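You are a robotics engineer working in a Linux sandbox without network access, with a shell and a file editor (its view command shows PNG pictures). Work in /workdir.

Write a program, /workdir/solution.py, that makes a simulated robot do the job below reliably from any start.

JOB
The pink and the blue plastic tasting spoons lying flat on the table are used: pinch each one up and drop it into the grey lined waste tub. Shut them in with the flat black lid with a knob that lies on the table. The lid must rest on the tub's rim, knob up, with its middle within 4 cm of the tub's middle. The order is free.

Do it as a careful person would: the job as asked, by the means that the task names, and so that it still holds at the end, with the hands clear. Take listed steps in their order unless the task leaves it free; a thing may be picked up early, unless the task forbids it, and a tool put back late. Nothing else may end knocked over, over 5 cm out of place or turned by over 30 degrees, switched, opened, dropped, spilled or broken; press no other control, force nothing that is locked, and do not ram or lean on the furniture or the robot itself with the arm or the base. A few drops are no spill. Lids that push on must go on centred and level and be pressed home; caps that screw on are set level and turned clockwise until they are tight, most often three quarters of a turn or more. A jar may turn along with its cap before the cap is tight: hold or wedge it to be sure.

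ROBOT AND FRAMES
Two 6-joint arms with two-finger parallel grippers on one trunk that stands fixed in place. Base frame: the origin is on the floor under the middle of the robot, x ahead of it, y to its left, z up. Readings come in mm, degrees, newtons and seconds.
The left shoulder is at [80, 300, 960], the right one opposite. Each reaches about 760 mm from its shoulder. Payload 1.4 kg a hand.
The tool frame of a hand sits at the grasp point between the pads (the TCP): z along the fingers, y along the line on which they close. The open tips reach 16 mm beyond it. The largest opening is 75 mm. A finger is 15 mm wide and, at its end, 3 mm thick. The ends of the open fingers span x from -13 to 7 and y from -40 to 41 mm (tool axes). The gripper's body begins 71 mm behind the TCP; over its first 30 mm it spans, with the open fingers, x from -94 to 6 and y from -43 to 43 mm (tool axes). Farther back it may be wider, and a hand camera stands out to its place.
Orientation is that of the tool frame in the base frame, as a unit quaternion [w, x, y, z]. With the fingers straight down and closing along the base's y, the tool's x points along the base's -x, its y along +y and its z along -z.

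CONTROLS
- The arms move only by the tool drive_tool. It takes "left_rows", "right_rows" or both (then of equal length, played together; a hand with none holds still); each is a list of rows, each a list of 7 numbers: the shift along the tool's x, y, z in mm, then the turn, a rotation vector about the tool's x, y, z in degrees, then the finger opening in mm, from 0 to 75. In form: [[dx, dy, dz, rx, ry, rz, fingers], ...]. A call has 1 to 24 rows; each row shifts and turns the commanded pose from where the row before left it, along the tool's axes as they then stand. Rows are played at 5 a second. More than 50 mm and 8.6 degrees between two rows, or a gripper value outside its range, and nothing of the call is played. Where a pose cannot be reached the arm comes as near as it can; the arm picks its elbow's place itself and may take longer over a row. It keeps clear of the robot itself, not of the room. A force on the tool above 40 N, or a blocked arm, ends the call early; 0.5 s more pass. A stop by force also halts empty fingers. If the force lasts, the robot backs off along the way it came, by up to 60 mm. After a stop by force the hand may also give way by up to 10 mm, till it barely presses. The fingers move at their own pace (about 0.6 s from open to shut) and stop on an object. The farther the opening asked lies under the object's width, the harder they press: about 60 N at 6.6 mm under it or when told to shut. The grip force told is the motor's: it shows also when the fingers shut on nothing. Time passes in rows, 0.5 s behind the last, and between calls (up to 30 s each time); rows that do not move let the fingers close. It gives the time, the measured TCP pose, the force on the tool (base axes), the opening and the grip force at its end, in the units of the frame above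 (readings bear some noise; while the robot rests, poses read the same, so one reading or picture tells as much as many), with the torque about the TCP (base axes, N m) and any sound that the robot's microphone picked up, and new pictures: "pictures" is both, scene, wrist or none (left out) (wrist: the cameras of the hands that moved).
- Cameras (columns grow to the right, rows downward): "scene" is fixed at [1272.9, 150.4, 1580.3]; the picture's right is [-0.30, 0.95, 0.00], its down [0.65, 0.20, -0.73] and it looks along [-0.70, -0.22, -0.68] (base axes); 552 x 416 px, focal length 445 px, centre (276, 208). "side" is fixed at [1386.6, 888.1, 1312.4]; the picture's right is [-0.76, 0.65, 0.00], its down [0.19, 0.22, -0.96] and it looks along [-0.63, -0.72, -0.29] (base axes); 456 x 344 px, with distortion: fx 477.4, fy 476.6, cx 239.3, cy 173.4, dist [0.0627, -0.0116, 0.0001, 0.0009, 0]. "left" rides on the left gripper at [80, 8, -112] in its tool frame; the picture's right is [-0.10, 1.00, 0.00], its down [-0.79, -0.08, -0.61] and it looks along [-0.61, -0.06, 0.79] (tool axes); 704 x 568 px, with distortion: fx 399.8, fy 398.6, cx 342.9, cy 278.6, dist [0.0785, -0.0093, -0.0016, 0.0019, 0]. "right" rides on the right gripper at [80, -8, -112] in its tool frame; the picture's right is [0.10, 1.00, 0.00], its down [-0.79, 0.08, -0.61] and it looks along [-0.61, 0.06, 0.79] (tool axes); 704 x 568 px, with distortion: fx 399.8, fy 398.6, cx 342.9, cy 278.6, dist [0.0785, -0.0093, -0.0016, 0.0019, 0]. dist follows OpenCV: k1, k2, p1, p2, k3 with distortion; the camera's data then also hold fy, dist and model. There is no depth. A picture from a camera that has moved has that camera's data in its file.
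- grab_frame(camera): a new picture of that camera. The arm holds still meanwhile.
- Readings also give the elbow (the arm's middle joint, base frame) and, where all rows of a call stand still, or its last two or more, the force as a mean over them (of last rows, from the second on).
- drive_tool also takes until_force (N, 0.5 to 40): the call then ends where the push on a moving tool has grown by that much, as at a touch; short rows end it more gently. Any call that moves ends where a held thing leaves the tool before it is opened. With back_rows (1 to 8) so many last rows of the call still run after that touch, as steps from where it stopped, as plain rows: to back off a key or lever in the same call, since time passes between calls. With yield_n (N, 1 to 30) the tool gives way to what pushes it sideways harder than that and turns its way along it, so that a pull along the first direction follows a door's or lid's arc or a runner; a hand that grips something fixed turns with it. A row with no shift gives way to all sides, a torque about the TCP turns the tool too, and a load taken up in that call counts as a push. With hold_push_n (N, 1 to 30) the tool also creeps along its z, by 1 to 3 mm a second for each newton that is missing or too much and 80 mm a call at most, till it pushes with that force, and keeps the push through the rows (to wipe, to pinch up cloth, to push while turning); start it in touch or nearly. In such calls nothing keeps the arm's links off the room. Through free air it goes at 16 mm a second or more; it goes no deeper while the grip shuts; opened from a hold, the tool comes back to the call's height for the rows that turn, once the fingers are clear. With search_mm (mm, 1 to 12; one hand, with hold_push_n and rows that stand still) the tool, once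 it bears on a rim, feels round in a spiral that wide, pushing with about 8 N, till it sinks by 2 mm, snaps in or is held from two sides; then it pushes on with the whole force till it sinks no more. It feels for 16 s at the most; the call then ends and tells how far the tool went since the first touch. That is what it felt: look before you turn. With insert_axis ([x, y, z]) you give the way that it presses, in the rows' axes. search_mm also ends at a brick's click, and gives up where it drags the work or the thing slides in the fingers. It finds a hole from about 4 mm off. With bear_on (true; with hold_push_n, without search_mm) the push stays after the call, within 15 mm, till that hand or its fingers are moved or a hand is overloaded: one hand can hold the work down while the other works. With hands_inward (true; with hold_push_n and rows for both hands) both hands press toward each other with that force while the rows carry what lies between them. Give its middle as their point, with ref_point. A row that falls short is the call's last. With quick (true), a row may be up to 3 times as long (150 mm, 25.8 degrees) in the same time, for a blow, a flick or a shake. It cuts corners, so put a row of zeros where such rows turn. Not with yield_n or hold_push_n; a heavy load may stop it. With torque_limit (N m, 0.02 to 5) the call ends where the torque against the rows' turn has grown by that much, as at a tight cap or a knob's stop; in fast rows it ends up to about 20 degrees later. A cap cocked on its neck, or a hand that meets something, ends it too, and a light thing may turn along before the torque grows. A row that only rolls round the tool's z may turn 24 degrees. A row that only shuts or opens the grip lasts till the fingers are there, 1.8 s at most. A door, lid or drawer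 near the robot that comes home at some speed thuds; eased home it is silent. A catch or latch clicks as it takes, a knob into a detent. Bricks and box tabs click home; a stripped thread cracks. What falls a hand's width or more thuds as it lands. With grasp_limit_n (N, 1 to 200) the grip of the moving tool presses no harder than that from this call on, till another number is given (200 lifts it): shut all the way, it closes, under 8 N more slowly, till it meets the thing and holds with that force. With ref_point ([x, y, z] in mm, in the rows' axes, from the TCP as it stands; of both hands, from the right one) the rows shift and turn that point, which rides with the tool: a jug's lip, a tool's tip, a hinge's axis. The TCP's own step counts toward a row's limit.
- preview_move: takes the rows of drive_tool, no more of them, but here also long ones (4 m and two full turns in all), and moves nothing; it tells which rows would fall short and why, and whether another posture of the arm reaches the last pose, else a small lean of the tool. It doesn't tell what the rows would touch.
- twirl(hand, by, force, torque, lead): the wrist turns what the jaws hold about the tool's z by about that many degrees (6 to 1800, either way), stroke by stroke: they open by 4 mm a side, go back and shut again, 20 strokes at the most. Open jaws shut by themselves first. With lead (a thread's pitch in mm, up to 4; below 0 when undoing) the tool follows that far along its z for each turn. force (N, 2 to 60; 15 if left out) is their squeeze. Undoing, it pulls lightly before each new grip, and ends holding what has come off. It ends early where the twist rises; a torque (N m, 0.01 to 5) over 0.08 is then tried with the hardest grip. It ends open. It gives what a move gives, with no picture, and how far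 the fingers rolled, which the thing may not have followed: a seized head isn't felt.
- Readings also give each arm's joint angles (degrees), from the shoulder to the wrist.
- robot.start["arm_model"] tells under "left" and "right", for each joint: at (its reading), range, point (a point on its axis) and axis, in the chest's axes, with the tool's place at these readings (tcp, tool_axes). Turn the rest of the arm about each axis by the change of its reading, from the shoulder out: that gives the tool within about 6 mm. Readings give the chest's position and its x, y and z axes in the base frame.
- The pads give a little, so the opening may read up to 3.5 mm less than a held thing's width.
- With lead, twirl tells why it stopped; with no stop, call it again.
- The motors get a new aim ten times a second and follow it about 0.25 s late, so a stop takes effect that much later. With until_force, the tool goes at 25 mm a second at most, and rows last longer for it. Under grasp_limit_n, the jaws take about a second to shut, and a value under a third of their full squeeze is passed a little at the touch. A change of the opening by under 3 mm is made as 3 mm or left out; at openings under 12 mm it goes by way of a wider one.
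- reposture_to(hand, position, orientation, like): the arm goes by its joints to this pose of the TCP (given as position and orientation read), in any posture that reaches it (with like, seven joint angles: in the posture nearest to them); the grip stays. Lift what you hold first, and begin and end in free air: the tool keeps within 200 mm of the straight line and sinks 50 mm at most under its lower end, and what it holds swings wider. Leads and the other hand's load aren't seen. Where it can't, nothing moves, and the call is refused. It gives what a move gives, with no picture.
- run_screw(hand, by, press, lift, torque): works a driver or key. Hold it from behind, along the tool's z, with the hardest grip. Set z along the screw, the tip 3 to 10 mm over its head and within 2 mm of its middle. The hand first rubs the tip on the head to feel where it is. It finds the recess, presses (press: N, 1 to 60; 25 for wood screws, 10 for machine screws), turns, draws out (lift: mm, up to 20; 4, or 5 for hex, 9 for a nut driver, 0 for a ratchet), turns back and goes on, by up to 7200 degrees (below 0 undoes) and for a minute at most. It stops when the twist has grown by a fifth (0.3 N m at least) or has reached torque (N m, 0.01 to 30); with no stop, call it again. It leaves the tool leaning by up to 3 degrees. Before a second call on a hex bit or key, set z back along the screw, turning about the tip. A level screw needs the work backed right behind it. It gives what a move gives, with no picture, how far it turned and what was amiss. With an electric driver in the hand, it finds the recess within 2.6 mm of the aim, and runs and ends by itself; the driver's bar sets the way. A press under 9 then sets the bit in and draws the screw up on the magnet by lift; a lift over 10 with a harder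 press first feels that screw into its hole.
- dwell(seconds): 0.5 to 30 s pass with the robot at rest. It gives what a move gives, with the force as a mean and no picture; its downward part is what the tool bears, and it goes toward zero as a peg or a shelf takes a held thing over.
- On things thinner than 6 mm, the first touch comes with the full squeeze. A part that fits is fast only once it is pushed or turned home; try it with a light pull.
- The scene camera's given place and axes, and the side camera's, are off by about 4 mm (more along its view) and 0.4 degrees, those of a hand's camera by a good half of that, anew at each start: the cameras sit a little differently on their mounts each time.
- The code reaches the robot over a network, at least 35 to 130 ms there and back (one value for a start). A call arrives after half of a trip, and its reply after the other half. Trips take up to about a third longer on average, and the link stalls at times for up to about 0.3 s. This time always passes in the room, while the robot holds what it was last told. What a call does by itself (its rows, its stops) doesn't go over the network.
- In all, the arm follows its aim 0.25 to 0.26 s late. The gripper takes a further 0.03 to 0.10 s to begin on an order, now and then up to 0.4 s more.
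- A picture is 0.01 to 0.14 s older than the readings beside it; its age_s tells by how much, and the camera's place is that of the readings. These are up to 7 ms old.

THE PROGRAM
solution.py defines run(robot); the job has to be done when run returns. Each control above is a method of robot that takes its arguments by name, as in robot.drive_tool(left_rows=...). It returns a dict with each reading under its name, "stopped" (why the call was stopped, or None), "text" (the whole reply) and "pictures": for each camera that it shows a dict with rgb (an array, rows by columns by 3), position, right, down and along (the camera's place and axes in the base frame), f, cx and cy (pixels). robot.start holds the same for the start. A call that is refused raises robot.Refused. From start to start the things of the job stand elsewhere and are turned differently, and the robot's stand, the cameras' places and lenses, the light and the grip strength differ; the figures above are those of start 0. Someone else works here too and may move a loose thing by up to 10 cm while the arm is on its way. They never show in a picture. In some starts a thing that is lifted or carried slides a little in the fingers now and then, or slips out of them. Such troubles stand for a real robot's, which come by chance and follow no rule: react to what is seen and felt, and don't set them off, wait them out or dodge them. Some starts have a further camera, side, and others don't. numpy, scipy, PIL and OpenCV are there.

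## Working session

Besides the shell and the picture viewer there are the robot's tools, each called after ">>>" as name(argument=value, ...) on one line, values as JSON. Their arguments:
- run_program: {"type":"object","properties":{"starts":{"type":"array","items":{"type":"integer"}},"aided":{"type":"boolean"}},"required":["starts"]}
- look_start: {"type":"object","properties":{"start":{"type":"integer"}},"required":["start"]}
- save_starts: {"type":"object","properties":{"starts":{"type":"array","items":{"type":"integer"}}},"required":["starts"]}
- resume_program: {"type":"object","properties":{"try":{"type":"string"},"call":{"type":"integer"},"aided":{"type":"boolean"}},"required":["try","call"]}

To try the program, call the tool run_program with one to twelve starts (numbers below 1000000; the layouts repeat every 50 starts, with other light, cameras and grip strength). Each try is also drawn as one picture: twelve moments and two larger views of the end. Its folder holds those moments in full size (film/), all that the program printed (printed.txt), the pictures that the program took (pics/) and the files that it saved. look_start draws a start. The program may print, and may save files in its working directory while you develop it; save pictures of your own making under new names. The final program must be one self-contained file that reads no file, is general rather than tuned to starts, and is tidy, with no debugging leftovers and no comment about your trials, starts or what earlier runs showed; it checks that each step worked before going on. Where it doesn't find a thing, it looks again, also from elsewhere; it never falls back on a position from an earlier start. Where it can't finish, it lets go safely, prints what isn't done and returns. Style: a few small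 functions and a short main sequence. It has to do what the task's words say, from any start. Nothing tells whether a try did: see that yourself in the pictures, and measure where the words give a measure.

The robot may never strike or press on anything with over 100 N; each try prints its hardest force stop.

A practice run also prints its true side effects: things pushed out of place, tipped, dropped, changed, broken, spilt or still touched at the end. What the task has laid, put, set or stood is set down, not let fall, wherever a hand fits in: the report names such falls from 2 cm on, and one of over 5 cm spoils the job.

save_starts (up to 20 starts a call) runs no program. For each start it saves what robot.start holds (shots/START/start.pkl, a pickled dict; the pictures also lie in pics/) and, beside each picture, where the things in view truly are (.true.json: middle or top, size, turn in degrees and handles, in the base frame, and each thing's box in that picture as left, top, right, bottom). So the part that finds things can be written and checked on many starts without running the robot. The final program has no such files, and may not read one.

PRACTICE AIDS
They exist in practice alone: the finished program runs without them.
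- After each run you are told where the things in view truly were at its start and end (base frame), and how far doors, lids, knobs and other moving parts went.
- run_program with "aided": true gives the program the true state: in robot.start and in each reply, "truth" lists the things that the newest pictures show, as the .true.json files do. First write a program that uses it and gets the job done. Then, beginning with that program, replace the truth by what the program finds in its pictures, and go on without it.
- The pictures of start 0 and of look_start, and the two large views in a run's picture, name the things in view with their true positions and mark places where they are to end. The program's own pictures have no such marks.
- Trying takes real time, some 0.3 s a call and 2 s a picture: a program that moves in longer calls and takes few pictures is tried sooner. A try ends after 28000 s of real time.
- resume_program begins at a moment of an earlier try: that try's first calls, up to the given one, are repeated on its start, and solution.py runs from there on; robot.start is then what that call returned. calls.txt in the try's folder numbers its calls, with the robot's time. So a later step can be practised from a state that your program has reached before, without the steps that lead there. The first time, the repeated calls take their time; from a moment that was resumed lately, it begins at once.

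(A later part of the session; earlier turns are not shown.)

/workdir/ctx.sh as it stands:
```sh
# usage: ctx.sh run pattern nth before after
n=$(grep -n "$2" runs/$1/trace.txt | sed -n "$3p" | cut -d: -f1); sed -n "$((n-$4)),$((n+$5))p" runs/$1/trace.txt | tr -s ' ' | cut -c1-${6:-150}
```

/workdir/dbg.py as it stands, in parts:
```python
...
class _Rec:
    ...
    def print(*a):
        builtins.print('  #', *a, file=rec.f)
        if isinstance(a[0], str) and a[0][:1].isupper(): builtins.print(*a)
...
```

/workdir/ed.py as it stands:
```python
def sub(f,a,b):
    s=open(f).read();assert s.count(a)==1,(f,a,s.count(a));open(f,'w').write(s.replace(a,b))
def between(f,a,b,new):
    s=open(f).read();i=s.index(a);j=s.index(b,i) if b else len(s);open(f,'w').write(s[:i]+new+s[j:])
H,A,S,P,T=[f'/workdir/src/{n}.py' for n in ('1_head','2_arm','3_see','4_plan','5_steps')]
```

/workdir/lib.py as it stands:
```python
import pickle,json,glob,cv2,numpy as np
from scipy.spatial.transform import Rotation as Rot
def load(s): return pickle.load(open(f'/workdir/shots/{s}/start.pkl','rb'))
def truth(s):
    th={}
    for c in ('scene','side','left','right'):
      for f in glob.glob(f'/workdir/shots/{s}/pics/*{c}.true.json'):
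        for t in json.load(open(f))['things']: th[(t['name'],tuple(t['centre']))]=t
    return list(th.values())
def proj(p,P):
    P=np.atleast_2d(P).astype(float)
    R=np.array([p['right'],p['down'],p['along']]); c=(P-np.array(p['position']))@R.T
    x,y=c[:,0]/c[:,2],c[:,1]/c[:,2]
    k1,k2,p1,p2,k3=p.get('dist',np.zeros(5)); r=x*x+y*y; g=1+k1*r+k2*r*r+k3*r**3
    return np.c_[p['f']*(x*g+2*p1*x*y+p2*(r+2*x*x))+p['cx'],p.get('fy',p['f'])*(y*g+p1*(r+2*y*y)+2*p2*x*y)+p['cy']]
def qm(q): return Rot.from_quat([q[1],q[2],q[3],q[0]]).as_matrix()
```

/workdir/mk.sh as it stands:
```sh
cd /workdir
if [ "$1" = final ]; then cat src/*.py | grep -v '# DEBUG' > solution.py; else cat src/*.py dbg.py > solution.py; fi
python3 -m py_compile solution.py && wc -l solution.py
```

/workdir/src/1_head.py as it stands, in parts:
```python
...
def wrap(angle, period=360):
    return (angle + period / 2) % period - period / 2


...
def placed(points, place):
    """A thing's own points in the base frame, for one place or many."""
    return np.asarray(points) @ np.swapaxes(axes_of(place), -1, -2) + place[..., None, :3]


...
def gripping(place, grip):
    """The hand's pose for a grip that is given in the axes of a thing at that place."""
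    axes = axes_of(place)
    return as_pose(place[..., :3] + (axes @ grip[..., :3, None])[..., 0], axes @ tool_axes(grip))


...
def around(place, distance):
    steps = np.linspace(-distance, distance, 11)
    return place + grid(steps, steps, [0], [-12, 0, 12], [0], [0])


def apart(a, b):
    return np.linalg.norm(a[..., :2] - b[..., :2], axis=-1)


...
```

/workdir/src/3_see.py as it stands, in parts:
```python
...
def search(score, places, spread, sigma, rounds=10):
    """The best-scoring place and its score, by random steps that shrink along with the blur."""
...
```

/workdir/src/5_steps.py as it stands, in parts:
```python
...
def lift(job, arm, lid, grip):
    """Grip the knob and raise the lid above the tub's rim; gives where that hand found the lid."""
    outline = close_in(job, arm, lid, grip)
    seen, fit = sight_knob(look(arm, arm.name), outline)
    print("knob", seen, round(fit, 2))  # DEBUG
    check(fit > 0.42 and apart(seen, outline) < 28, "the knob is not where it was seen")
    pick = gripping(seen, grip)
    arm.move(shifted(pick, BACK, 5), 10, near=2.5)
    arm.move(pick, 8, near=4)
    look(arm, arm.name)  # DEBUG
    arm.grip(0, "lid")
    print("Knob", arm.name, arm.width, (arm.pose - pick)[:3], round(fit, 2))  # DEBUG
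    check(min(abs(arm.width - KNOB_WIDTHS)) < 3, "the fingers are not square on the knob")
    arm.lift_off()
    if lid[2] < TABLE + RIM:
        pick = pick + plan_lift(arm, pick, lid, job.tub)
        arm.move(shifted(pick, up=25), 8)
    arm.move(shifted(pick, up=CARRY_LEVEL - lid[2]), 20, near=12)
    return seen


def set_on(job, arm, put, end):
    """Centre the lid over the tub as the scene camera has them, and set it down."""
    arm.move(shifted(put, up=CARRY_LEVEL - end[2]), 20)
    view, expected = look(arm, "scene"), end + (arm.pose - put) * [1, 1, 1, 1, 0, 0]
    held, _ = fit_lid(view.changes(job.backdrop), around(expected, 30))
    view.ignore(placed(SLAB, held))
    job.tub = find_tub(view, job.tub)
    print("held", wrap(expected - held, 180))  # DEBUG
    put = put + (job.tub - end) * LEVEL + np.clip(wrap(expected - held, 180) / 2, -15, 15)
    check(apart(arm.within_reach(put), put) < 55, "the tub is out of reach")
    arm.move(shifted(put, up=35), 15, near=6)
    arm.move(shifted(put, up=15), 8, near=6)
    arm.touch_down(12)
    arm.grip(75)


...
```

>>> run_program(starts=[4,2,18,20,23,24,28,29], aided=true)

```text
start 4: the program ran to its end; ended at 170 s after 114 calls; force stops 0; side effects: none; picture: runs/018_start4/film.png
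truly, at the start (base frame, mm): tasting spoon middle [202.0, 171.0, 752.0], turned 24.0 degrees; lined waste tub middle [533.0, 109.0, 810.0], turned 45.0 degrees; tasting spoon middle [438.0, 204.0, 752.0], turned 32.0 degrees; chocolate hopper lid middle [660.0, -233.0, 774.0], turned -67.0 degrees; blue striped paper cup middle [258.0, 385.0, 786.0], turned 105.0 degrees; tasting spoon middle [327.0, 532.0, 752.0], turned -40.0 degrees; pink striped paper cup middle [187.0, 456.0, 786.0], turned 55.0 degrees; small white ice cream cup middle [682.0, 449.0, 804.0], turned -100.0 degrees; paper cup middle [117.0, 527.0, 786.0], turned 5.0 degrees; green striped paper cup middle [194.0, 605.0, 786.0], turned -155.0 degrees
truly, at the end (base frame, mm): tasting spoon middle [574.0, 90.0, 756.0], turned 29.0 degrees; lined waste tub middle [533.0, 109.0, 810.0], turned 45.0 degrees; tasting spoon middle [482.0, 78.0, 756.0], turned 111.0 degrees; chocolate hopper lid middle [542.0, 119.0, 885.0], turned -45.0 degrees; tasting spoon middle [327.0, 532.0, 752.0], turned -40.0 degrees; green striped paper cup middle [194.0, 605.0, 786.0], turned -155.0 degrees; pink striped paper cup middle [187.0, 456.0, 786.0], turned 55.0 degrees; blue striped paper cup middle [258.0, 385.0, 786.0], turned 105.0 degrees; paper cup middle [117.0, 527.0, 786.0], turned 5.0 degrees; small white ice cream cup middle [682.0, 449.0, 804.0], turned -100.0 degrees
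truly, parts that move: kitchen scale tare button slides from 0 (shut) to 2 (open) mm: -0 at the start, -0 to -0 on the way, -0 at the end
Pinch pink left [-10.   0.   0. -24.] 6.1
Pinch blue left [-42.  21.  -6.   0.] 8.2
Carry right 2 [90.  0. 44.] 0
Knob right 31.6 [1.4 0.3 2. ] 0.79
Done: both spoons are in the tub and the lid is on it.
calls 115

start 2: the program ran to its end; ended at 185 s after 116 calls; force stops 0; side effects: none; picture: runs/018_start2/film.png
truly, at the start (base frame, mm): tasting spoon middle [369.0, 267.0, 752.0], turned 84.0 degrees; lined waste tub middle [426.0, 18.0, 810.0], turned 0.0 degrees; tasting spoon middle [634.0, 84.0, 752.0], turned 176.0 degrees; chocolate hopper lid middle [460.0, -351.0, 774.0], turned -128.0 degrees; blue striped paper cup middle [605.0, 390.0, 786.0], turned 60.0 degrees; pink striped paper cup middle [605.0, 490.0, 786.0], turned 10.0 degrees; data lead plug middle [678.0, -315.0, 753.0], turned -165.0 degrees; sundae bowl middle [390.0, -620.0, 773.0], turned -90.0 degrees; paper cup middle [605.0, 590.0, 786.0], turned -40.0 degrees; data lead plug middle [706.0, -502.0, 753.0], turned -140.0 degrees; tasting spoon middle [757.0, 445.0, 752.0], turned -85.0 degrees; kitchen scale middle [650.0, -640.0, 759.0], turned -90.0 degrees; green striped paper cup middle [715.0, 590.0, 786.0], turned 160.0 degrees; kitchen scale tare button middle [564.0, -695.0, 769.0], slid to -0.0 (shut 0.0, open 2.0)
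truly, at the end (base frame, mm): tasting spoon middle [417.0, 27.0, 766.0], turned 2.0 degrees; lined waste tub middle [426.0, 18.0, 810.0], turned 0.0 degrees; tasting spoon middle [407.0, 31.0, 766.0], turned 92.0 degrees; chocolate hopper lid middle [426.0, 15.0, 884.0], turned -90.0 degrees; sundae bowl middle [390.0, -620.0, 773.0], turned -90.0 degrees; sundae bowl middle [390.0, -755.0, 773.0], turned -90.0 degrees; paper cup middle [605.0, 590.0, 786.0], turned -40.0 degrees; kitchen scale tare button middle [564.0, -695.0, 769.0], slid to -0.0 (shut 0.0, open 2.0); pink striped paper cup middle [605.0, 490.0, 786.0], turned 10.0 degrees; paper cup middle [610.0, 690.0, 786.0], turned -90.0 degrees; blue striped paper cup middle [605.0, 390.0, 786.0], turned 60.0 degrees; kitchen scale middle [650.0, -640.0, 759.0], turned -90.0 degrees; dial middle [580.0, -820.0, 798.0], turned to 0.0 degrees (shut 0.0, open 355.0); kitchen timer middle [580.0, -820.0, 767.0], turned -90.0 degrees; measuring jug middle [420.0, -960.0, 822.0], turned -70.0 degrees; green striped paper cup middle [715.0, 590.0, 786.0], turned 160.0 degrees
truly, parts that move: kitchen scale tare button slides from 0 (shut) to 2 (open) mm: -0 at the start, -0 to -0 on the way, -0 at the end; dial turns from 0 (shut) to 355 (open) degrees: 0 at the start, 0 to 0 on the way, 0 at the end
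Pinch pink left [-10.   0.   0.   4.] 6.5
Pinch blue left [-42. 166.  -6.  40.] 8.5
Carry right 0 [90.  0. 20.] 0
Knob right 31.8 [ 1.2 -0.9  4.8] 0.56
Done: both spoons are in the tub and the lid is on it.
calls 117

start 18: the program ran to its end; ended at 175 s after 114 calls; force stops 0; side effects: none; picture: runs/018_start18/film.png
truly, at the start (base frame, mm): tasting spoon middle [437.0, 267.0, 752.0], turned -10.0 degrees; lined waste tub middle [418.0, -11.0, 810.0], turned 0.0 degrees; tasting spoon middle [729.0, 184.0, 752.0], turned -43.0 degrees; chocolate hopper lid middle [439.0, -317.0, 774.0], turned 125.0 degrees; blue striped paper cup middle [605.0, 390.0, 786.0], turned 60.0 degrees; pink striped paper cup middle [605.0, 490.0, 786.0], turned 10.0 degrees; data lead plug middle [678.0, -315.0, 753.0], turned -165.0 degrees; sundae bowl middle [390.0, -620.0, 773.0], turned -90.0 degrees; paper cup middle [605.0, 590.0, 786.0], turned -40.0 degrees; data lead plug middle [706.0, -502.0, 753.0], turned -140.0 degrees; tasting spoon middle [757.0, 445.0, 752.0], turned -85.0 degrees; green striped paper cup middle [715.0, 590.0, 786.0], turned 160.0 degrees; kitchen scale middle [650.0, -640.0, 759.0], turned -90.0 degrees; kitchen scale tare button middle [564.0, -695.0, 769.0], slid to -0.0 (shut 0.0, open 2.0)
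truly, at the end (base frame, mm): tasting spoon middle [433.0, -48.0, 756.0], turned -19.0 degrees; lined waste tub middle [418.0, -11.0, 810.0], turned 0.0 degrees; tasting spoon middle [393.0, -32.0, 759.0], turned -28.0 degrees; chocolate hopper lid middle [420.0, -11.0, 884.0], turned 89.0 degrees; sundae bowl middle [390.0, -620.0, 773.0], turned -90.0 degrees; sundae bowl middle [390.0, -755.0, 773.0], turned -90.0 degrees; paper cup middle [605.0, 590.0, 786.0], turned -40.0 degrees; kitchen scale tare button middle [564.0, -695.0, 769.0], slid to -0.0 (shut 0.0, open 2.0); pink striped paper cup middle [605.0, 490.0, 786.0], turned 10.0 degrees; paper cup middle [610.0, 690.0, 786.0], turned -90.0 degrees; blue striped paper cup middle [605.0, 390.0, 786.0], turned 60.0 degrees; kitchen scale middle [650.0, -640.0, 759.0], turned -90.0 degrees; dial middle [580.0, -820.0, 798.0], turned to 0.0 degrees (shut 0.0, open 355.0); kitchen timer middle [580.0, -820.0, 767.0], turned -90.0 degrees; measuring jug middle [420.0, -960.0, 822.0], turned -70.0 degrees; green striped paper cup middle [715.0, 590.0, 786.0], turned 160.0 degrees
truly, parts that move: kitchen scale tare button slides from 0 (shut) to 2 (open) mm: -0 at the start, -0 to -0 on the way, -0 at the end; dial turns from 0 (shut) to 355 (open) degrees: 0 at the start, 0 to 0 on the way, 0 at the end
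Pinch pink left [-10.   0.   0.   4.] 6.5
Pinch blue left [-42.   7.   3.  44.] 8.2
Carry right 0 [-90.  -0.  12.] 0
Knob right 32.2 [ 2.5 -1.7 10.8] 0.69
Done: both spoons are in the tub and the lid is on it.
calls 115

start 20: the program ran to its end; ended at 189 s after 117 calls; force stops 0; side effects: none; picture: runs/018_start20/film.png
truly, at the start (base frame, mm): tasting spoon middle [364.0, 119.0, 752.0], turned 1.0 degrees; lined waste tub middle [476.0, -10.0, 810.0], turned 45.0 degrees; tasting spoon middle [538.0, 279.0, 752.0], turned 99.0 degrees; chocolate hopper lid middle [660.0, -244.0, 774.0], turned -129.0 degrees; blue striped paper cup middle [293.0, 421.0, 786.0], turned 105.0 degrees; pink striped paper cup middle [223.0, 491.0, 786.0], turned 55.0 degrees; tasting spoon middle [362.0, 567.0, 752.0], turned -40.0 degrees; paper cup middle [152.0, 562.0, 786.0], turned 5.0 degrees; small white ice cream cup middle [718.0, 484.0, 804.0], turned -100.0 degrees; green striped paper cup middle [230.0, 640.0, 786.0], turned -155.0 degrees
truly, at the end (base frame, mm): tasting spoon middle [434.0, -38.0, 756.0], turned 8.0 degrees; lined waste tub middle [476.0, -10.0, 810.0], turned 45.0 degrees; tasting spoon middle [501.0, -18.0, 759.0], turned 177.0 degrees; chocolate hopper lid middle [475.0, -10.0, 884.0], turned -47.0 degrees; pink striped paper cup middle [223.0, 491.0, 786.0], turned 55.0 degrees; green striped paper cup middle [230.0, 640.0, 786.0], turned -155.0 degrees; tasting spoon middle [362.0, 567.0, 752.0], turned -40.0 degrees; blue striped paper cup middle [293.0, 421.0, 786.0], turned 105.0 degrees; paper cup middle [152.0, 562.0, 786.0], turned 5.0 degrees; paper cup middle [85.0, 636.0, 786.0], turned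 -45.0 degrees; small white ice cream cup middle [718.0, 484.0, 804.0], turned -100.0 degrees
truly, parts that move: kitchen scale tare button slides from 0 (shut) to 2 (open) mm: -0 at the start, -0 to -0 on the way, -0 at the end
Pinch pink left [-26.   7.  -3.  20.] 7.4
Pinch blue left [-10. 180.   0.   4.] 7.4
Carry right 3 [90.  0. 44.] 0
Knob right 31.7 [ 1.7 -0.1 -0.3] 0.95
Done: both spoons are in the tub and the lid is on it.
calls 118

start 23: the program ran to its end; ended at 218 s after 137 calls; force stops 0; side effects: none; picture: runs/018_start23/film.png
truly, at the start (base frame, mm): tasting spoon middle [310.0, 209.0, 752.0], turned 72.0 degrees; lined waste tub middle [473.0, 10.0, 810.0], turned 45.0 degrees; tasting spoon middle [409.0, 268.0, 752.0], turned -85.0 degrees; chocolate hopper lid middle [637.0, -210.0, 774.0], turned -98.0 degrees; blue striped paper cup middle [258.0, 385.0, 786.0], turned 105.0 degrees; tasting spoon middle [327.0, 532.0, 752.0], turned -40.0 degrees; pink striped paper cup middle [187.0, 456.0, 786.0], turned 55.0 degrees; small white ice cream cup middle [682.0, 449.0, 804.0], turned -100.0 degrees; paper cup middle [117.0, 527.0, 786.0], turned 5.0 degrees; green striped paper cup middle [194.0, 605.0, 786.0], turned -155.0 degrees
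truly, at the end (base frame, mm): tasting spoon middle [465.0, 3.0, 756.0], turned -25.0 degrees; lined waste tub middle [473.0, 10.0, 810.0], turned 45.0 degrees; tasting spoon middle [489.0, -14.0, 762.0], turned -155.0 degrees; chocolate hopper lid middle [473.0, 10.0, 884.0], turned -45.0 degrees; tasting spoon middle [327.0, 532.0, 752.0], turned -40.0 degrees; green striped paper cup middle [194.0, 605.0, 786.0], turned -155.0 degrees; pink striped paper cup middle [187.0, 456.0, 786.0], turned 55.0 degrees; blue striped paper cup middle [258.0, 385.0, 786.0], turned 105.0 degrees; paper cup middle [117.0, 527.0, 786.0], turned 5.0 degrees; paper cup middle [127.0, 679.0, 786.0], turned 155.0 degrees; serving tray middle [286.0, 781.0, 758.0], turned -43.0 degrees; paper cup middle [49.0, 601.0, 786.0], turned -45.0 degrees; small white ice cream cup middle [682.0, 449.0, 804.0], turned -100.0 degrees
Pinch pink left [-10.   0.   0.   4.] 7.6
Trouble: the blue spoon is not where it was seen
Pinch blue left [-10. 173.   0.  -8.] 7.4
Carry right 1 [90.  0. 32.] 0
Knob right 31.6 [0.4 1.5 4.3] 0.87
Done: both spoons are in the tub and the lid is on it.
calls 138

start 24: the program ran to its end; ended at 217 s after 129 calls; force stops 0; side effects: none; picture: runs/018_start24/film.png
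truly, at the start (base frame, mm): tasting spoon middle [296.0, 64.0, 752.0], turned -40.0 degrees; lined waste tub middle [635.0, 70.0, 810.0], turned 45.0 degrees; tasting spoon middle [455.0, 238.0, 752.0], turned -159.0 degrees; chocolate hopper lid middle [741.0, -284.0, 774.0], turned -81.0 degrees; blue striped paper cup middle [364.0, 350.0, 786.0], turned 105.0 degrees; pink striped paper cup middle [293.0, 421.0, 786.0], turned 55.0 degrees; tasting spoon middle [433.0, 496.0, 752.0], turned -40.0 degrees; paper cup middle [223.0, 491.0, 786.0], turned 5.0 degrees; green striped paper cup middle [301.0, 569.0, 786.0], turned -155.0 degrees; paper cup middle [156.0, 566.0, 786.0], turned -45.0 degrees; paper cup middle [233.0, 643.0, 786.0], turned 155.0 degrees; small white ice cream cup middle [788.0, 414.0, 804.0], turned -100.0 degrees
truly, at the end (base frame, mm): lined waste tub middle [635.0, 70.0, 810.0], turned 45.0 degrees; tasting spoon middle [641.0, 17.0, 756.0], turned -157.0 degrees; chocolate hopper lid middle [628.0, 71.0, 884.0], turned -45.0 degrees; green striped paper cup middle [301.0, 569.0, 786.0], turned -155.0 degrees; paper cup middle [223.0, 491.0, 786.0], turned 5.0 degrees; paper cup middle [233.0, 643.0, 786.0], turned 155.0 degrees; pink striped paper cup middle [293.0, 421.0, 786.0], turned 55.0 degrees; paper cup middle [156.0, 566.0, 786.0], turned -45.0 degrees; tasting spoon middle [433.0, 496.0, 752.0], turned -40.0 degrees; blue striped paper cup middle [364.0, 350.0, 786.0], turned 105.0 degrees; serving tray middle [392.0, 746.0, 758.0], turned -43.0 degrees
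Pinch pink left [-10.   0.   0.   4.] 6.2
Pinch blue left [-10. 180.   0.   4.] 7.4
Carry right 6 [90.  0. 52.] 0
Knob right 31.6 [-2.4 -2.   3. ] 0.85
Done: both spoons are in the tub and the lid is on it.
calls 130

start 28: the program ran to its end; ended at 376 s after 239 calls; force stops 0; side effects: none; picture: runs/018_start28/film.png
truly, at the start (base frame, mm): tasting spoon middle [302.0, 54.0, 752.0], turned 117.0 degrees; lined waste tub middle [578.0, 111.0, 810.0], turned 45.0 degrees; tasting spoon middle [466.0, 369.0, 752.0], turned -76.0 degrees; chocolate hopper lid middle [696.0, -197.0, 774.0], turned 32.0 degrees; blue striped paper cup middle [293.0, 421.0, 786.0], turned 105.0 degrees; pink striped paper cup middle [223.0, 491.0, 786.0], turned 55.0 degrees; tasting spoon middle [362.0, 567.0, 752.0], turned -40.0 degrees; paper cup middle [152.0, 562.0, 786.0], turned 5.0 degrees; small white ice cream cup middle [718.0, 484.0, 804.0], turned -100.0 degrees; green striped paper cup middle [230.0, 640.0, 786.0], turned -155.0 degrees
truly, at the end (base frame, mm): lined waste tub middle [578.0, 111.0, 810.0], turned 45.0 degrees; chocolate hopper lid middle [580.0, 101.0, 884.0], turned 132.0 degrees; green striped paper cup middle [230.0, 640.0, 786.0], turned -155.0 degrees; tasting spoon middle [362.0, 567.0, 752.0], turned -40.0 degrees; pink striped paper cup middle [223.0, 491.0, 786.0], turned 55.0 degrees; blue striped paper cup middle [293.0, 421.0, 786.0], turned 105.0 degrees; paper cup middle [152.0, 562.0, 786.0], turned 5.0 degrees; paper cup middle [163.0, 714.0, 786.0], turned 155.0 degrees; paper cup middle [85.0, 636.0, 786.0], turned -45.0 degrees; serving tray middle [322.0, 817.0, 758.0], turned -43.0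 degrees; small white ice cream cup middle [718.0, 484.0, 804.0], turned -100.0 degrees
Trouble: the pink spoon is not where it was seen
Pinch pink left [-10. 180.   0.   4.] 6.7
Pinch blue left [-10. 180.   0.   4.] 7.4
Drag [18.  5.] [-63.5  46.4  33.8 -21.2  -0.   24. ] [-60. -40.]
Carry right 3 [-90.  -0.  48.] 0
Knob right 31.5 [ 3.5 -0.1  4.1] 0.82
Carry left 3 [180.   0.  32.] 0
Knob left 59.8 [ 3.9 -5.1  7.1] 0.74
Done: both spoons are in the tub and the lid is on it.
calls 240

start 29: the program ran to its end; ended at 260 s after 164 calls; force stops 0; side effects: none; picture: runs/018_start29/film.png
truly, at the start (base frame, mm): tasting spoon middle [296.0, 189.0, 752.0], turned 145.0 degrees; lined waste tub middle [483.0, -2.0, 810.0], turned 45.0 degrees; tasting spoon middle [457.0, 379.0, 752.0], turned 30.0 degrees; chocolate hopper lid middle [664.0, -196.0, 774.0], turned 48.0 degrees; blue striped paper cup middle [293.0, 421.0, 786.0], turned 105.0 degrees; pink striped paper cup middle [223.0, 491.0, 786.0], turned 55.0 degrees; tasting spoon middle [362.0, 567.0, 752.0], turned -40.0 degrees; small white ice cream cup middle [718.0, 484.0, 804.0], turned -100.0 degrees; green striped paper cup middle [230.0, 640.0, 786.0], turned -155.0 degrees
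truly, at the end (base frame, mm): lined waste tub middle [483.0, -2.0, 810.0], turned 45.0 degrees; tasting spoon middle [498.0, -15.0, 760.0], turned 10.0 degrees; chocolate hopper lid middle [482.0, 5.0, 884.0], turned 135.0 degrees; green striped paper cup middle [230.0, 640.0, 786.0], turned -155.0 degrees; pink striped paper cup middle [223.0, 491.0, 786.0], turned 55.0 degrees; tasting spoon middle [362.0, 567.0, 752.0], turned -40.0 degrees; blue striped paper cup middle [293.0, 421.0, 786.0], turned 105.0 degrees; paper cup middle [152.0, 562.0, 786.0], turned 5.0 degrees; paper cup middle [163.0, 714.0, 786.0], turned 155.0 degrees; paper cup middle [85.0, 636.0, 786.0], turned -45.0 degrees; serving tray middle [322.0, 817.0, 758.0], turned -43.0 degrees
truly, parts that move: kitchen scale tare button slides from 0 (shut) to 2 (open) mm: -0 at the start, -0 to -0 on the way, -0 at the end
Pinch pink left [-10. 180.   0.   4.] 7.2
Pinch blue left [-10.   0.   0.   4.] 7.5
Drag [11.  3.] [-13.2  77.   33.8 -32.   -0.   24. ] [-40. -60.]
Carry right 1 [-90.  -0.  28.] 0
Knob right 31.8 [ 5.1 -0.1  2.3] 1.02
Done: both spoons are in the tub and the lid is on it.
calls 165
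```

```bash
cd /workdir && grep -h "TRUE" runs/018_start23/trace.txt runs/018_start28/trace.txt | cut -c1-130; echo; grep -h "# held" runs/01[48]_*/trace.txt | tr -s ' ' | tr '\n' ' '; echo; sh ctx.sh 018_start28 "# Knob" 1 1 26 120; echo;  sh ctx.sh 018_start18 "# Knob" 1 12 4 120
```

```text
9 grab_frame scene TRUE spoon [310.0, 209.0, 752.0] 72.0 0; TRUE e tub [473.0, 10.0, 810.0] 45.0 0; TRUE spoon [409.0, 268.0, 752.
33 grab_frame scene TRUE spoon [454.0, 33.0, 956.0] 27.0 24;
39 grab_frame scene TRUE spoon [465.0, 3.0, 756.0] -25.0 179;
55 grab_frame scene TRUE spoon [381.0, 178.0, 752.0] -85.0 0;
85 grab_frame scene TRUE spoon [477.0, 52.0, 949.0] -154.0 43;
90 grab_frame scene TRUE spoon [489.0, -15.0, 762.0] -155.0 6;
122 grab_frame scene TRUE r lid [481.0, -6.0, 917.0] -44.0 3;
136 grab_frame scene TRUE spoon [489.0, -14.0, 762.0] -155.0 6; TRUE r lid [473.0, 10.0, 884.0] -45.0 3;
9 grab_frame scene TRUE spoon [302.0, 54.0, 752.0] 117.0 0; TRUE e tub [578.0, 111.0, 810.0] 45.0 0; TRUE spoon [466.0, 369.0, 752
22 grab_frame scene TRUE spoon [239.0, 76.0, 752.0] 92.0 0;
49 grab_frame scene TRUE spoon [583.0, 103.0, 962.0] -133.0 46;
55 grab_frame scene TRUE spoon [615.0, 94.0, 756.0] -159.0 0;
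98 grab_frame scene TRUE spoon [576.0, 110.0, 956.0] -132.0 46;
103 grab_frame scene TRUE spoon [549.0, 106.0, 756.0] 94.0 0;
111 grab_frame scene TRUE spoon [616.0, 93.0, 756.0] -157.0 0;
151 grab_frame scene TRUE r lid [640.0, -222.0, 774.0] 39.0 0;
177 grab_frame scene TRUE r lid [575.0, 99.0, 920.0] 132.0 3;
197 grab_frame scene TRUE r lid [572.0, 134.0, 885.0] 133.0 3;
225 grab_frame scene TRUE r lid [575.0, 107.0, 925.0] 135.0 3;
238 grab_frame scene TRUE r lid [580.0, 101.0, 884.0] 132.0 3;

 # held [ 5. 11.9 0. 0.5 0. 0. ]  # held [-3.2 0.9 0. 2.4 0. 0. ]  # held [-4.1 -4.4 0. -0.1 0. 0. ]  # held [-1.2 -7.1 0. 5.8 0. 0. ]  # held [-0.6 18.2 0. 4. 0. 0. ]  # held [-3.2 3.6 0. 1.7 0. 0. ]  # held [-7.6 -6.5 0. 1.8 0. 0. ]  # held [ 5.1 -8.8 0. 0.4 0. 0. ]  # held [10.5 4. 0. -0.3 0. 0. ]  # held [-4.7 10.9 0. -4.1 0. 0. ]  # held [4.3 0.1 0. 1.5 0. 0. ]  # held [-36.9 35.1 0. 0.9 0. 0. ]  # held [-2.8 1.3 0. -3.9 0. 0. ]  # held [ 5.1 16.1 0. 2.6 0. 0. ]  # held [-4.3 -4.6 0. 1.1 0. 0. ] 
167 t=270 r n=3 [ 622.4 -217. 791.9 -50.3 1.5 48. ] w=31.5 g=60 F=[2.3, 1.7, 2.3] 
 # Knob right 31.5 [ 3.5 -0.1 4.1] 0.82
168 t=271 r n=3 [ 622.4 -216.8 792.4 -50.3 1.5 48. ] w=31.5 g=60 F=[4.9, 1.5, 0.8] 
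169 t=272 r n=3 [ 622.4 -216.8 792.9 -50.3 1.5 48. ] w=31.5 g=60 F=[3.1, 1.5, -1.9] 
170 t=274 r n=3 [ 620.8 -217.1 794.1 -50.5 1.2 47.8] w=31.5 g=60 F=[-5.5, -3.9, -3.3] 
171 t=275 r n=3 [ 617.1 -218.1 797.4 -50.6 0.3 47.2] w=31.5 g=60 F=[-1.8, -0.1, -2.6] 
172 t=276 r n=4 [ 612. -215.5 804.8 -49.6 -0.4 46. ] w=31.5 g=60 F=[-3.5, -1.8, -2.5] 
173 t=279 r n=10 [ 615.7 -216.7 962.2 -50.1 2.6 47.6] w=31.5 g=60 F=[-8.7, -3.5, -4.7] 
174 t=280 r n=3 [ 618.4 -218.1 947.1 -50.4 1.3 47.7] w=31.5 g=60 F=[6.6, 2.9, 0.2] 
175 t=285 r n=24 [588.5 40.6 935.8 31. -0.5 46.4] w=31.5 g=60 F=[-9.0, -5.9, -3.9] 
176 t=287 r n=6 [573.6 85.2 947. 42.8 0.5 47.7] w=31.5 g=60 F=[-8.3, -5.9, -4.4] 
177 grab_frame scene TRUE r lid [575.0, 99.0, 920.0] 132.0 3;
 # lid [614.3 67.3 909.2 133.3 0. 0. ] 0.41 [17.1 10.5]
 # tub [585.5 107.9 750. 45.9 0. 0. ] 0.37 [0.36]
 # held [-36.9 35.1 0. 0.9 0. 0. ]
178 t=289 r n=4 [562.3 105.7 935.6 44.1 1.4 47.6] w=31.5 g=60 F=[1.2, 0.2, -0.2] 
179 t=291 r n=5 [572.3 113.5 916.6 44.1 1. 50.4] w=31.5 g=60 F=[0.6, 0.3, -1.3] 
180 t=292 r n=5 [568.6 111.4 917.3 43.8 1.5 49.9] w=31.5 g=60 F=[-2.3, -2.0, -0.8] 
181 t=294 r n=5 [569.5 111.2 914.7 43.7 1.4 50.8] w=31.5 g=60 F=[1.8, 0.8, 0.7] 
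182 t=296 r n=4 [570.4 111.6 914. 43.6 1.3 51.3] w=31.5 g=60 F=[7.2, 4.8, 0.7] 
183 t=297 r n=4 [570.4 112.6 913.1 43.7 1.3 51.4] w=31.5 g=60 F=[3.5, 1.9, 2.9] 
184 t=298 r n=4 [571.5 113.5 911.7 43.8 1.2 52.1] w=31.5 g=60 F=[5.3, 5.0, 1.8] 
185 t=300 r n=4 [573.3 114.9 909.9 43.9 1.2 52.9] w=31.5 g=60 F=[5.9, 5.8, 3.6] 
186 t=301 r n=4 [573. 114.8 909.4 44. 0.8 53.1] w=31.5 g=60 F=[5.0, 3.3, 4.0] 
187 t=302 r n=4 [572.8 113.9 908.9 44. 0.4 53.4] w=31.5 g=60 F=[4.4, 3.5, 5.1] 
188 t=304 r n=3 [574.1 115.1 908.6 43.6 0.7 54.2] w=75.0 g=0 F=[2.8, 1.4, 3.9] 
189 t=305 r n=3 [571. 112.7 908.7 43.8 0.8 52.9] w=75.0 g=0 F=[-3.7, -3.0, 1.2] 
190 t=306 r n=3 [567.5 110.2 908.4 43.7 0.9 51.2] w=75.0 g=0 F=[-10.3, -9.4, 0.5] 

87 grab_frame scene
 # lid [ 447.4 -327.4 750. 125.8 0. 0. ] 0.59 [9.9 4.9]
 # still [58.7]
88 grab_frame right
 # sight [ 438.9 -317.8 747. 124.8 1.6 0.9]
89 grab_frame right
 # knob [ 443.3 -311.6 736.6 124.8 1.6 0.9] 0.69
90 t=137 r n=5 [ 439.5 -328.3 811.9 35.4 1.2 10.7] w=75.0 g=0 F=[-1.1, 0.2, 1.9] 
91 t=138 r n=3 [ 437.6 -335.3 811.1 34.3 0.9 10. ] w=75.0 g=0 F=[0.6, 1.4, 2.0] 
92 t=140 r n=7 [ 443.1 -333.5 786.8 34.5 0.8 10.2] w=75.0 g=0 F=[-1.1, -1.3, 7.9] 
93 grab_frame right
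94 t=142 r n=3 [ 445.8 -331. 786.4 34.8 0.7 11.1] w=32.2 g=57 F=[0.4, -0.8, 7.6] 
 # Knob right 32.2 [ 2.5 -1.7 10.8] 0.69
95 t=143 r n=3 [ 445.8 -331. 786.7 34.8 0.7 11.1] w=32.2 g=57 F=[1.1, -1.2, 3.1] 
96 t=144 r n=3 [ 445.7 -330.9 786.8 34.9 0.8 10.9] w=32.0 g=58 F=[0.4, -1.2, 0.8] 
97 t=146 r n=3 [ 444.3 -331. 787.1 34.9 1.1 10.7] w=31.9 g=56 F=[1.5, -0.3, -3.3] 
98 t=147 r n=3 [ 438.5 -330.7 789.9 34.8 1.7 9.4] w=31.8 g=55 F=[-0.1, -1.4, -3.3] 
```

View /workdir/runs/018_start28/film.png

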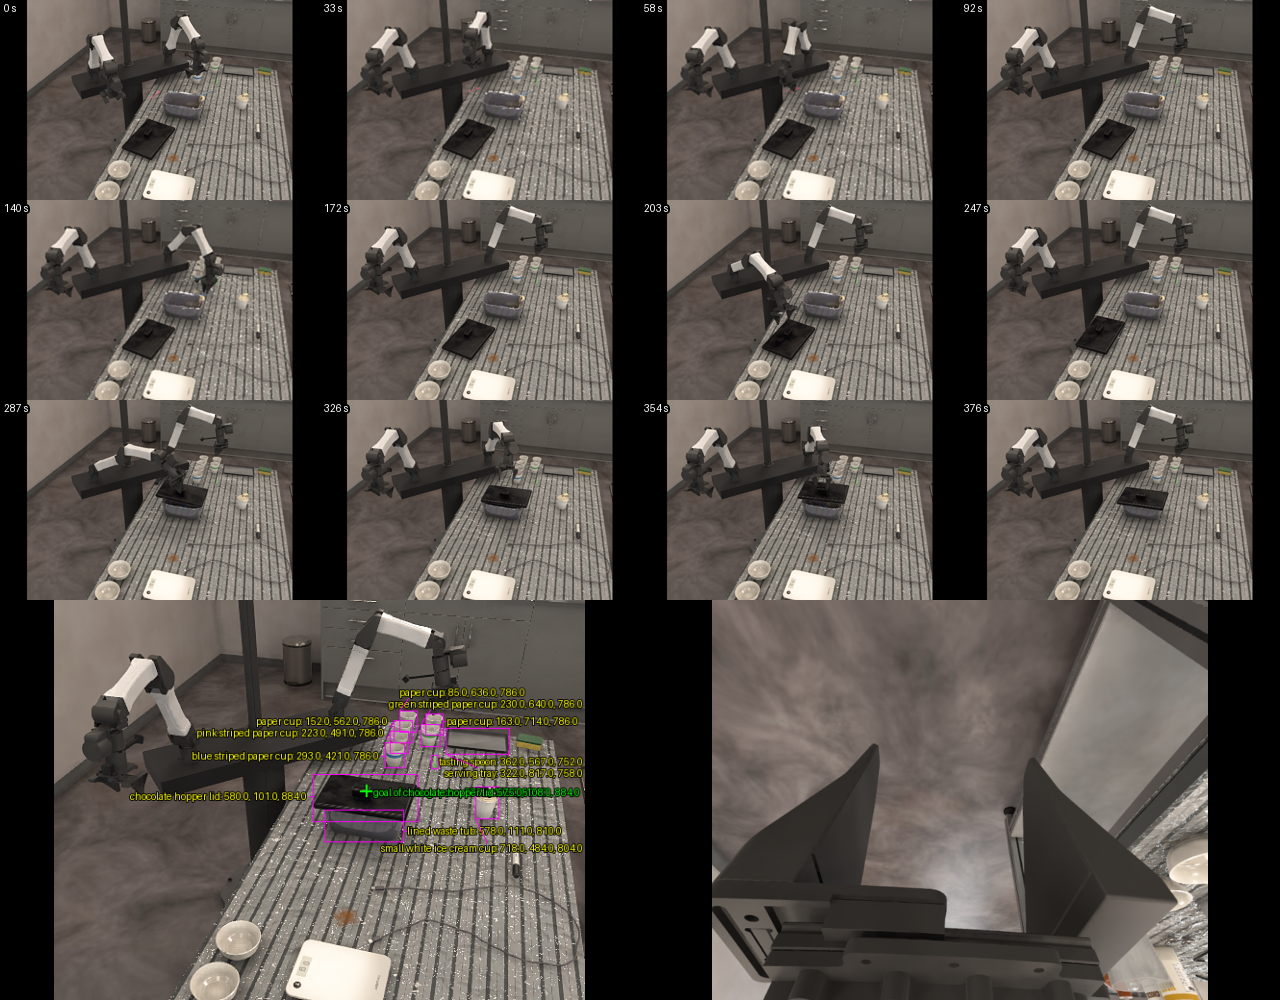

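```bash
cd /workdir && cat > t43.py <<'EOF'
from tl import *
import re
g=lambda l:np.array(l[l.index('[')+1:l.index(']')].replace(',',' ').split(),float)
for p in sorted(glob.glob('runs/01[48]_*/trace.txt')):
    t=open(p).read().split('\n');tub=None
    for j,l in enumerate(t):
        m=re.search(r'TRUE e tub (\[.*?\]) (\S+)',l)
        if m: tub=placed([[-5,0,0]],np.r_[g(m[1]),float(m[2]),0,0])[0];ty=float(m[2])
        m=re.search(r'TRUE r lid (\[.*?\]) (\S+)',l)
        if m: lid=g(m[1]);ly=float(m[2])
        if '# sight' in l: s=g(l)
        if '# knob' in l: k=g(l)
        if '# Knob' in l: d=g(l);fz=t[j-2-1].split(',')[-1]
        if '# held' in l:
            held=g(t[j-2]);jt=g(t[j-1]);e=held+g(l);true=(lid-tub)[:2]
            print(p[5:-10],'exp',((e-jt)[:2]-true).round(),round(wrap(e[3]-jt[3]-ly+ty,180)),'held',((held-jt)[:2]-true).round(),round(wrap(held[3]-jt[3]-ly+ty,180)),'| outline z',s[2],'knob',(k-s)[:3],'got',d,fz)
EOF
python3 t43.py | tr -s ' '
```

```text
014_start15 exp [-1. 16.] 0 held [-6. 4.] -1 | outline z 753.3 knob [-10. 9.6 2. ] got [2.5 0.3 0.9] 2.0] 
014_start17 exp [-9. 0.] -4 held [-6. -1.] -7 | outline z 753.2 knob [4.5 4.5 1. ] got [-1.4 0.1 2. ] 2.1] 
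014_start17 exp [-8. -4.] -9 held [-4. 0.] -9 | outline z 859.1 knob [-4.3 0.3 0.4] got [3.4 2.7 4.9] 4.9] 
014_start3 exp [-11. 10.] -6 held [-10. 18.] -12 | outline z 754.0 knob [-1.3 -2. 3.3] got [-0.9 -0.7 1.7] 1.8] 
014_start7 exp [ 0. 24.] -4 held [1. 6.] -8 | outline z 748.4 knob [-8.3 1. 1.9] got [ 0.5 1. -0.2] 2.0] 
014_start9 exp [-4. 7.] 2 held [-1. 3.] 0 | outline z 737.1 knob [ 0.2 -1.8 6.4] got [3.3 0.3 1.8] 1.9] 
018_start18 exp [-12. -9.] 3 held [-4. -2.] 1 | outline z 747.0 knob [ 4.4 6.2 -10.4] got [ 2.5 -1.7 10.8] 7.9] 
018_start2 exp [ 1. -4.] 0 held [-4. 5.] 0 | outline z 744.1 knob [ 4. -2.7 -1.7] got [ 1.2 -0.9 4.8] 7.1] 
018_start20 exp [ 9. -4.] 5 held [-1. -8.] 5 | outline z 752.7 knob [-8.8 6.7 5.1] got [ 1.7 -0.1 -0.3] 0.6] 
018_start23 exp [-6. 9.] 3 held [-2. -2.] 8 | outline z 742.9 knob [-3. 1.2 2.9] got [0.4 1.5 4.3] 0.7] 
018_start24 exp [-4. -3.] 4 held [-8. -3.] 3 | outline z 739.1 knob [ 3.2 2.2 -1.7] got [-2.4 -2. 3. ] -1.8] 
018_start28 exp [-9. 3.] 1 held [ 28. -32.] 0 | outline z 748.7 knob [-9.3 4.9 2.3] got [ 3.5 -0.1 4.1] 1.5] 
018_start28 exp [-3. 1.] -1 held [-0. -0.] 3 | outline z 850.5 knob [ 2.1 5.8 -1.5] got [ 3.9 -5.1 7.1] 8.0] 
018_start29 exp [-1. 16.] 0 held [-6. -0.] -2 | outline z 742.2 knob [-1.5 -2.7 6.3] got [ 5.1 -0.1 2.3] -0.3] 
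018_start4 exp [-13. -4.] -2 held [-9. 1.] -3 | outline z 744.2 knob [-11.7 -3.7 2.1] got [1.4 0.3 2. ] 1.7] 
```

```bash
cd /workdir && cat > e10.py <<'EOF'
from ed import *
sub(T,'around(expected, 30))','around(expected, 20), lambda lids: apart(lids, expected) < 25)')
sub(T,'np.clip(wrap(expected - held, 180) / 2, -15, 15)','wrap(expected - held, 180) / 2')
sub(T,'    pick = gripping(seen, grip)\n','    seen[2] = (seen[2] + lid[2]) / 2\n    pick = gripping(seen, grip)\n')
EOF
python3 e10.py; sh mk.sh
```

```text
949 solution.py
```

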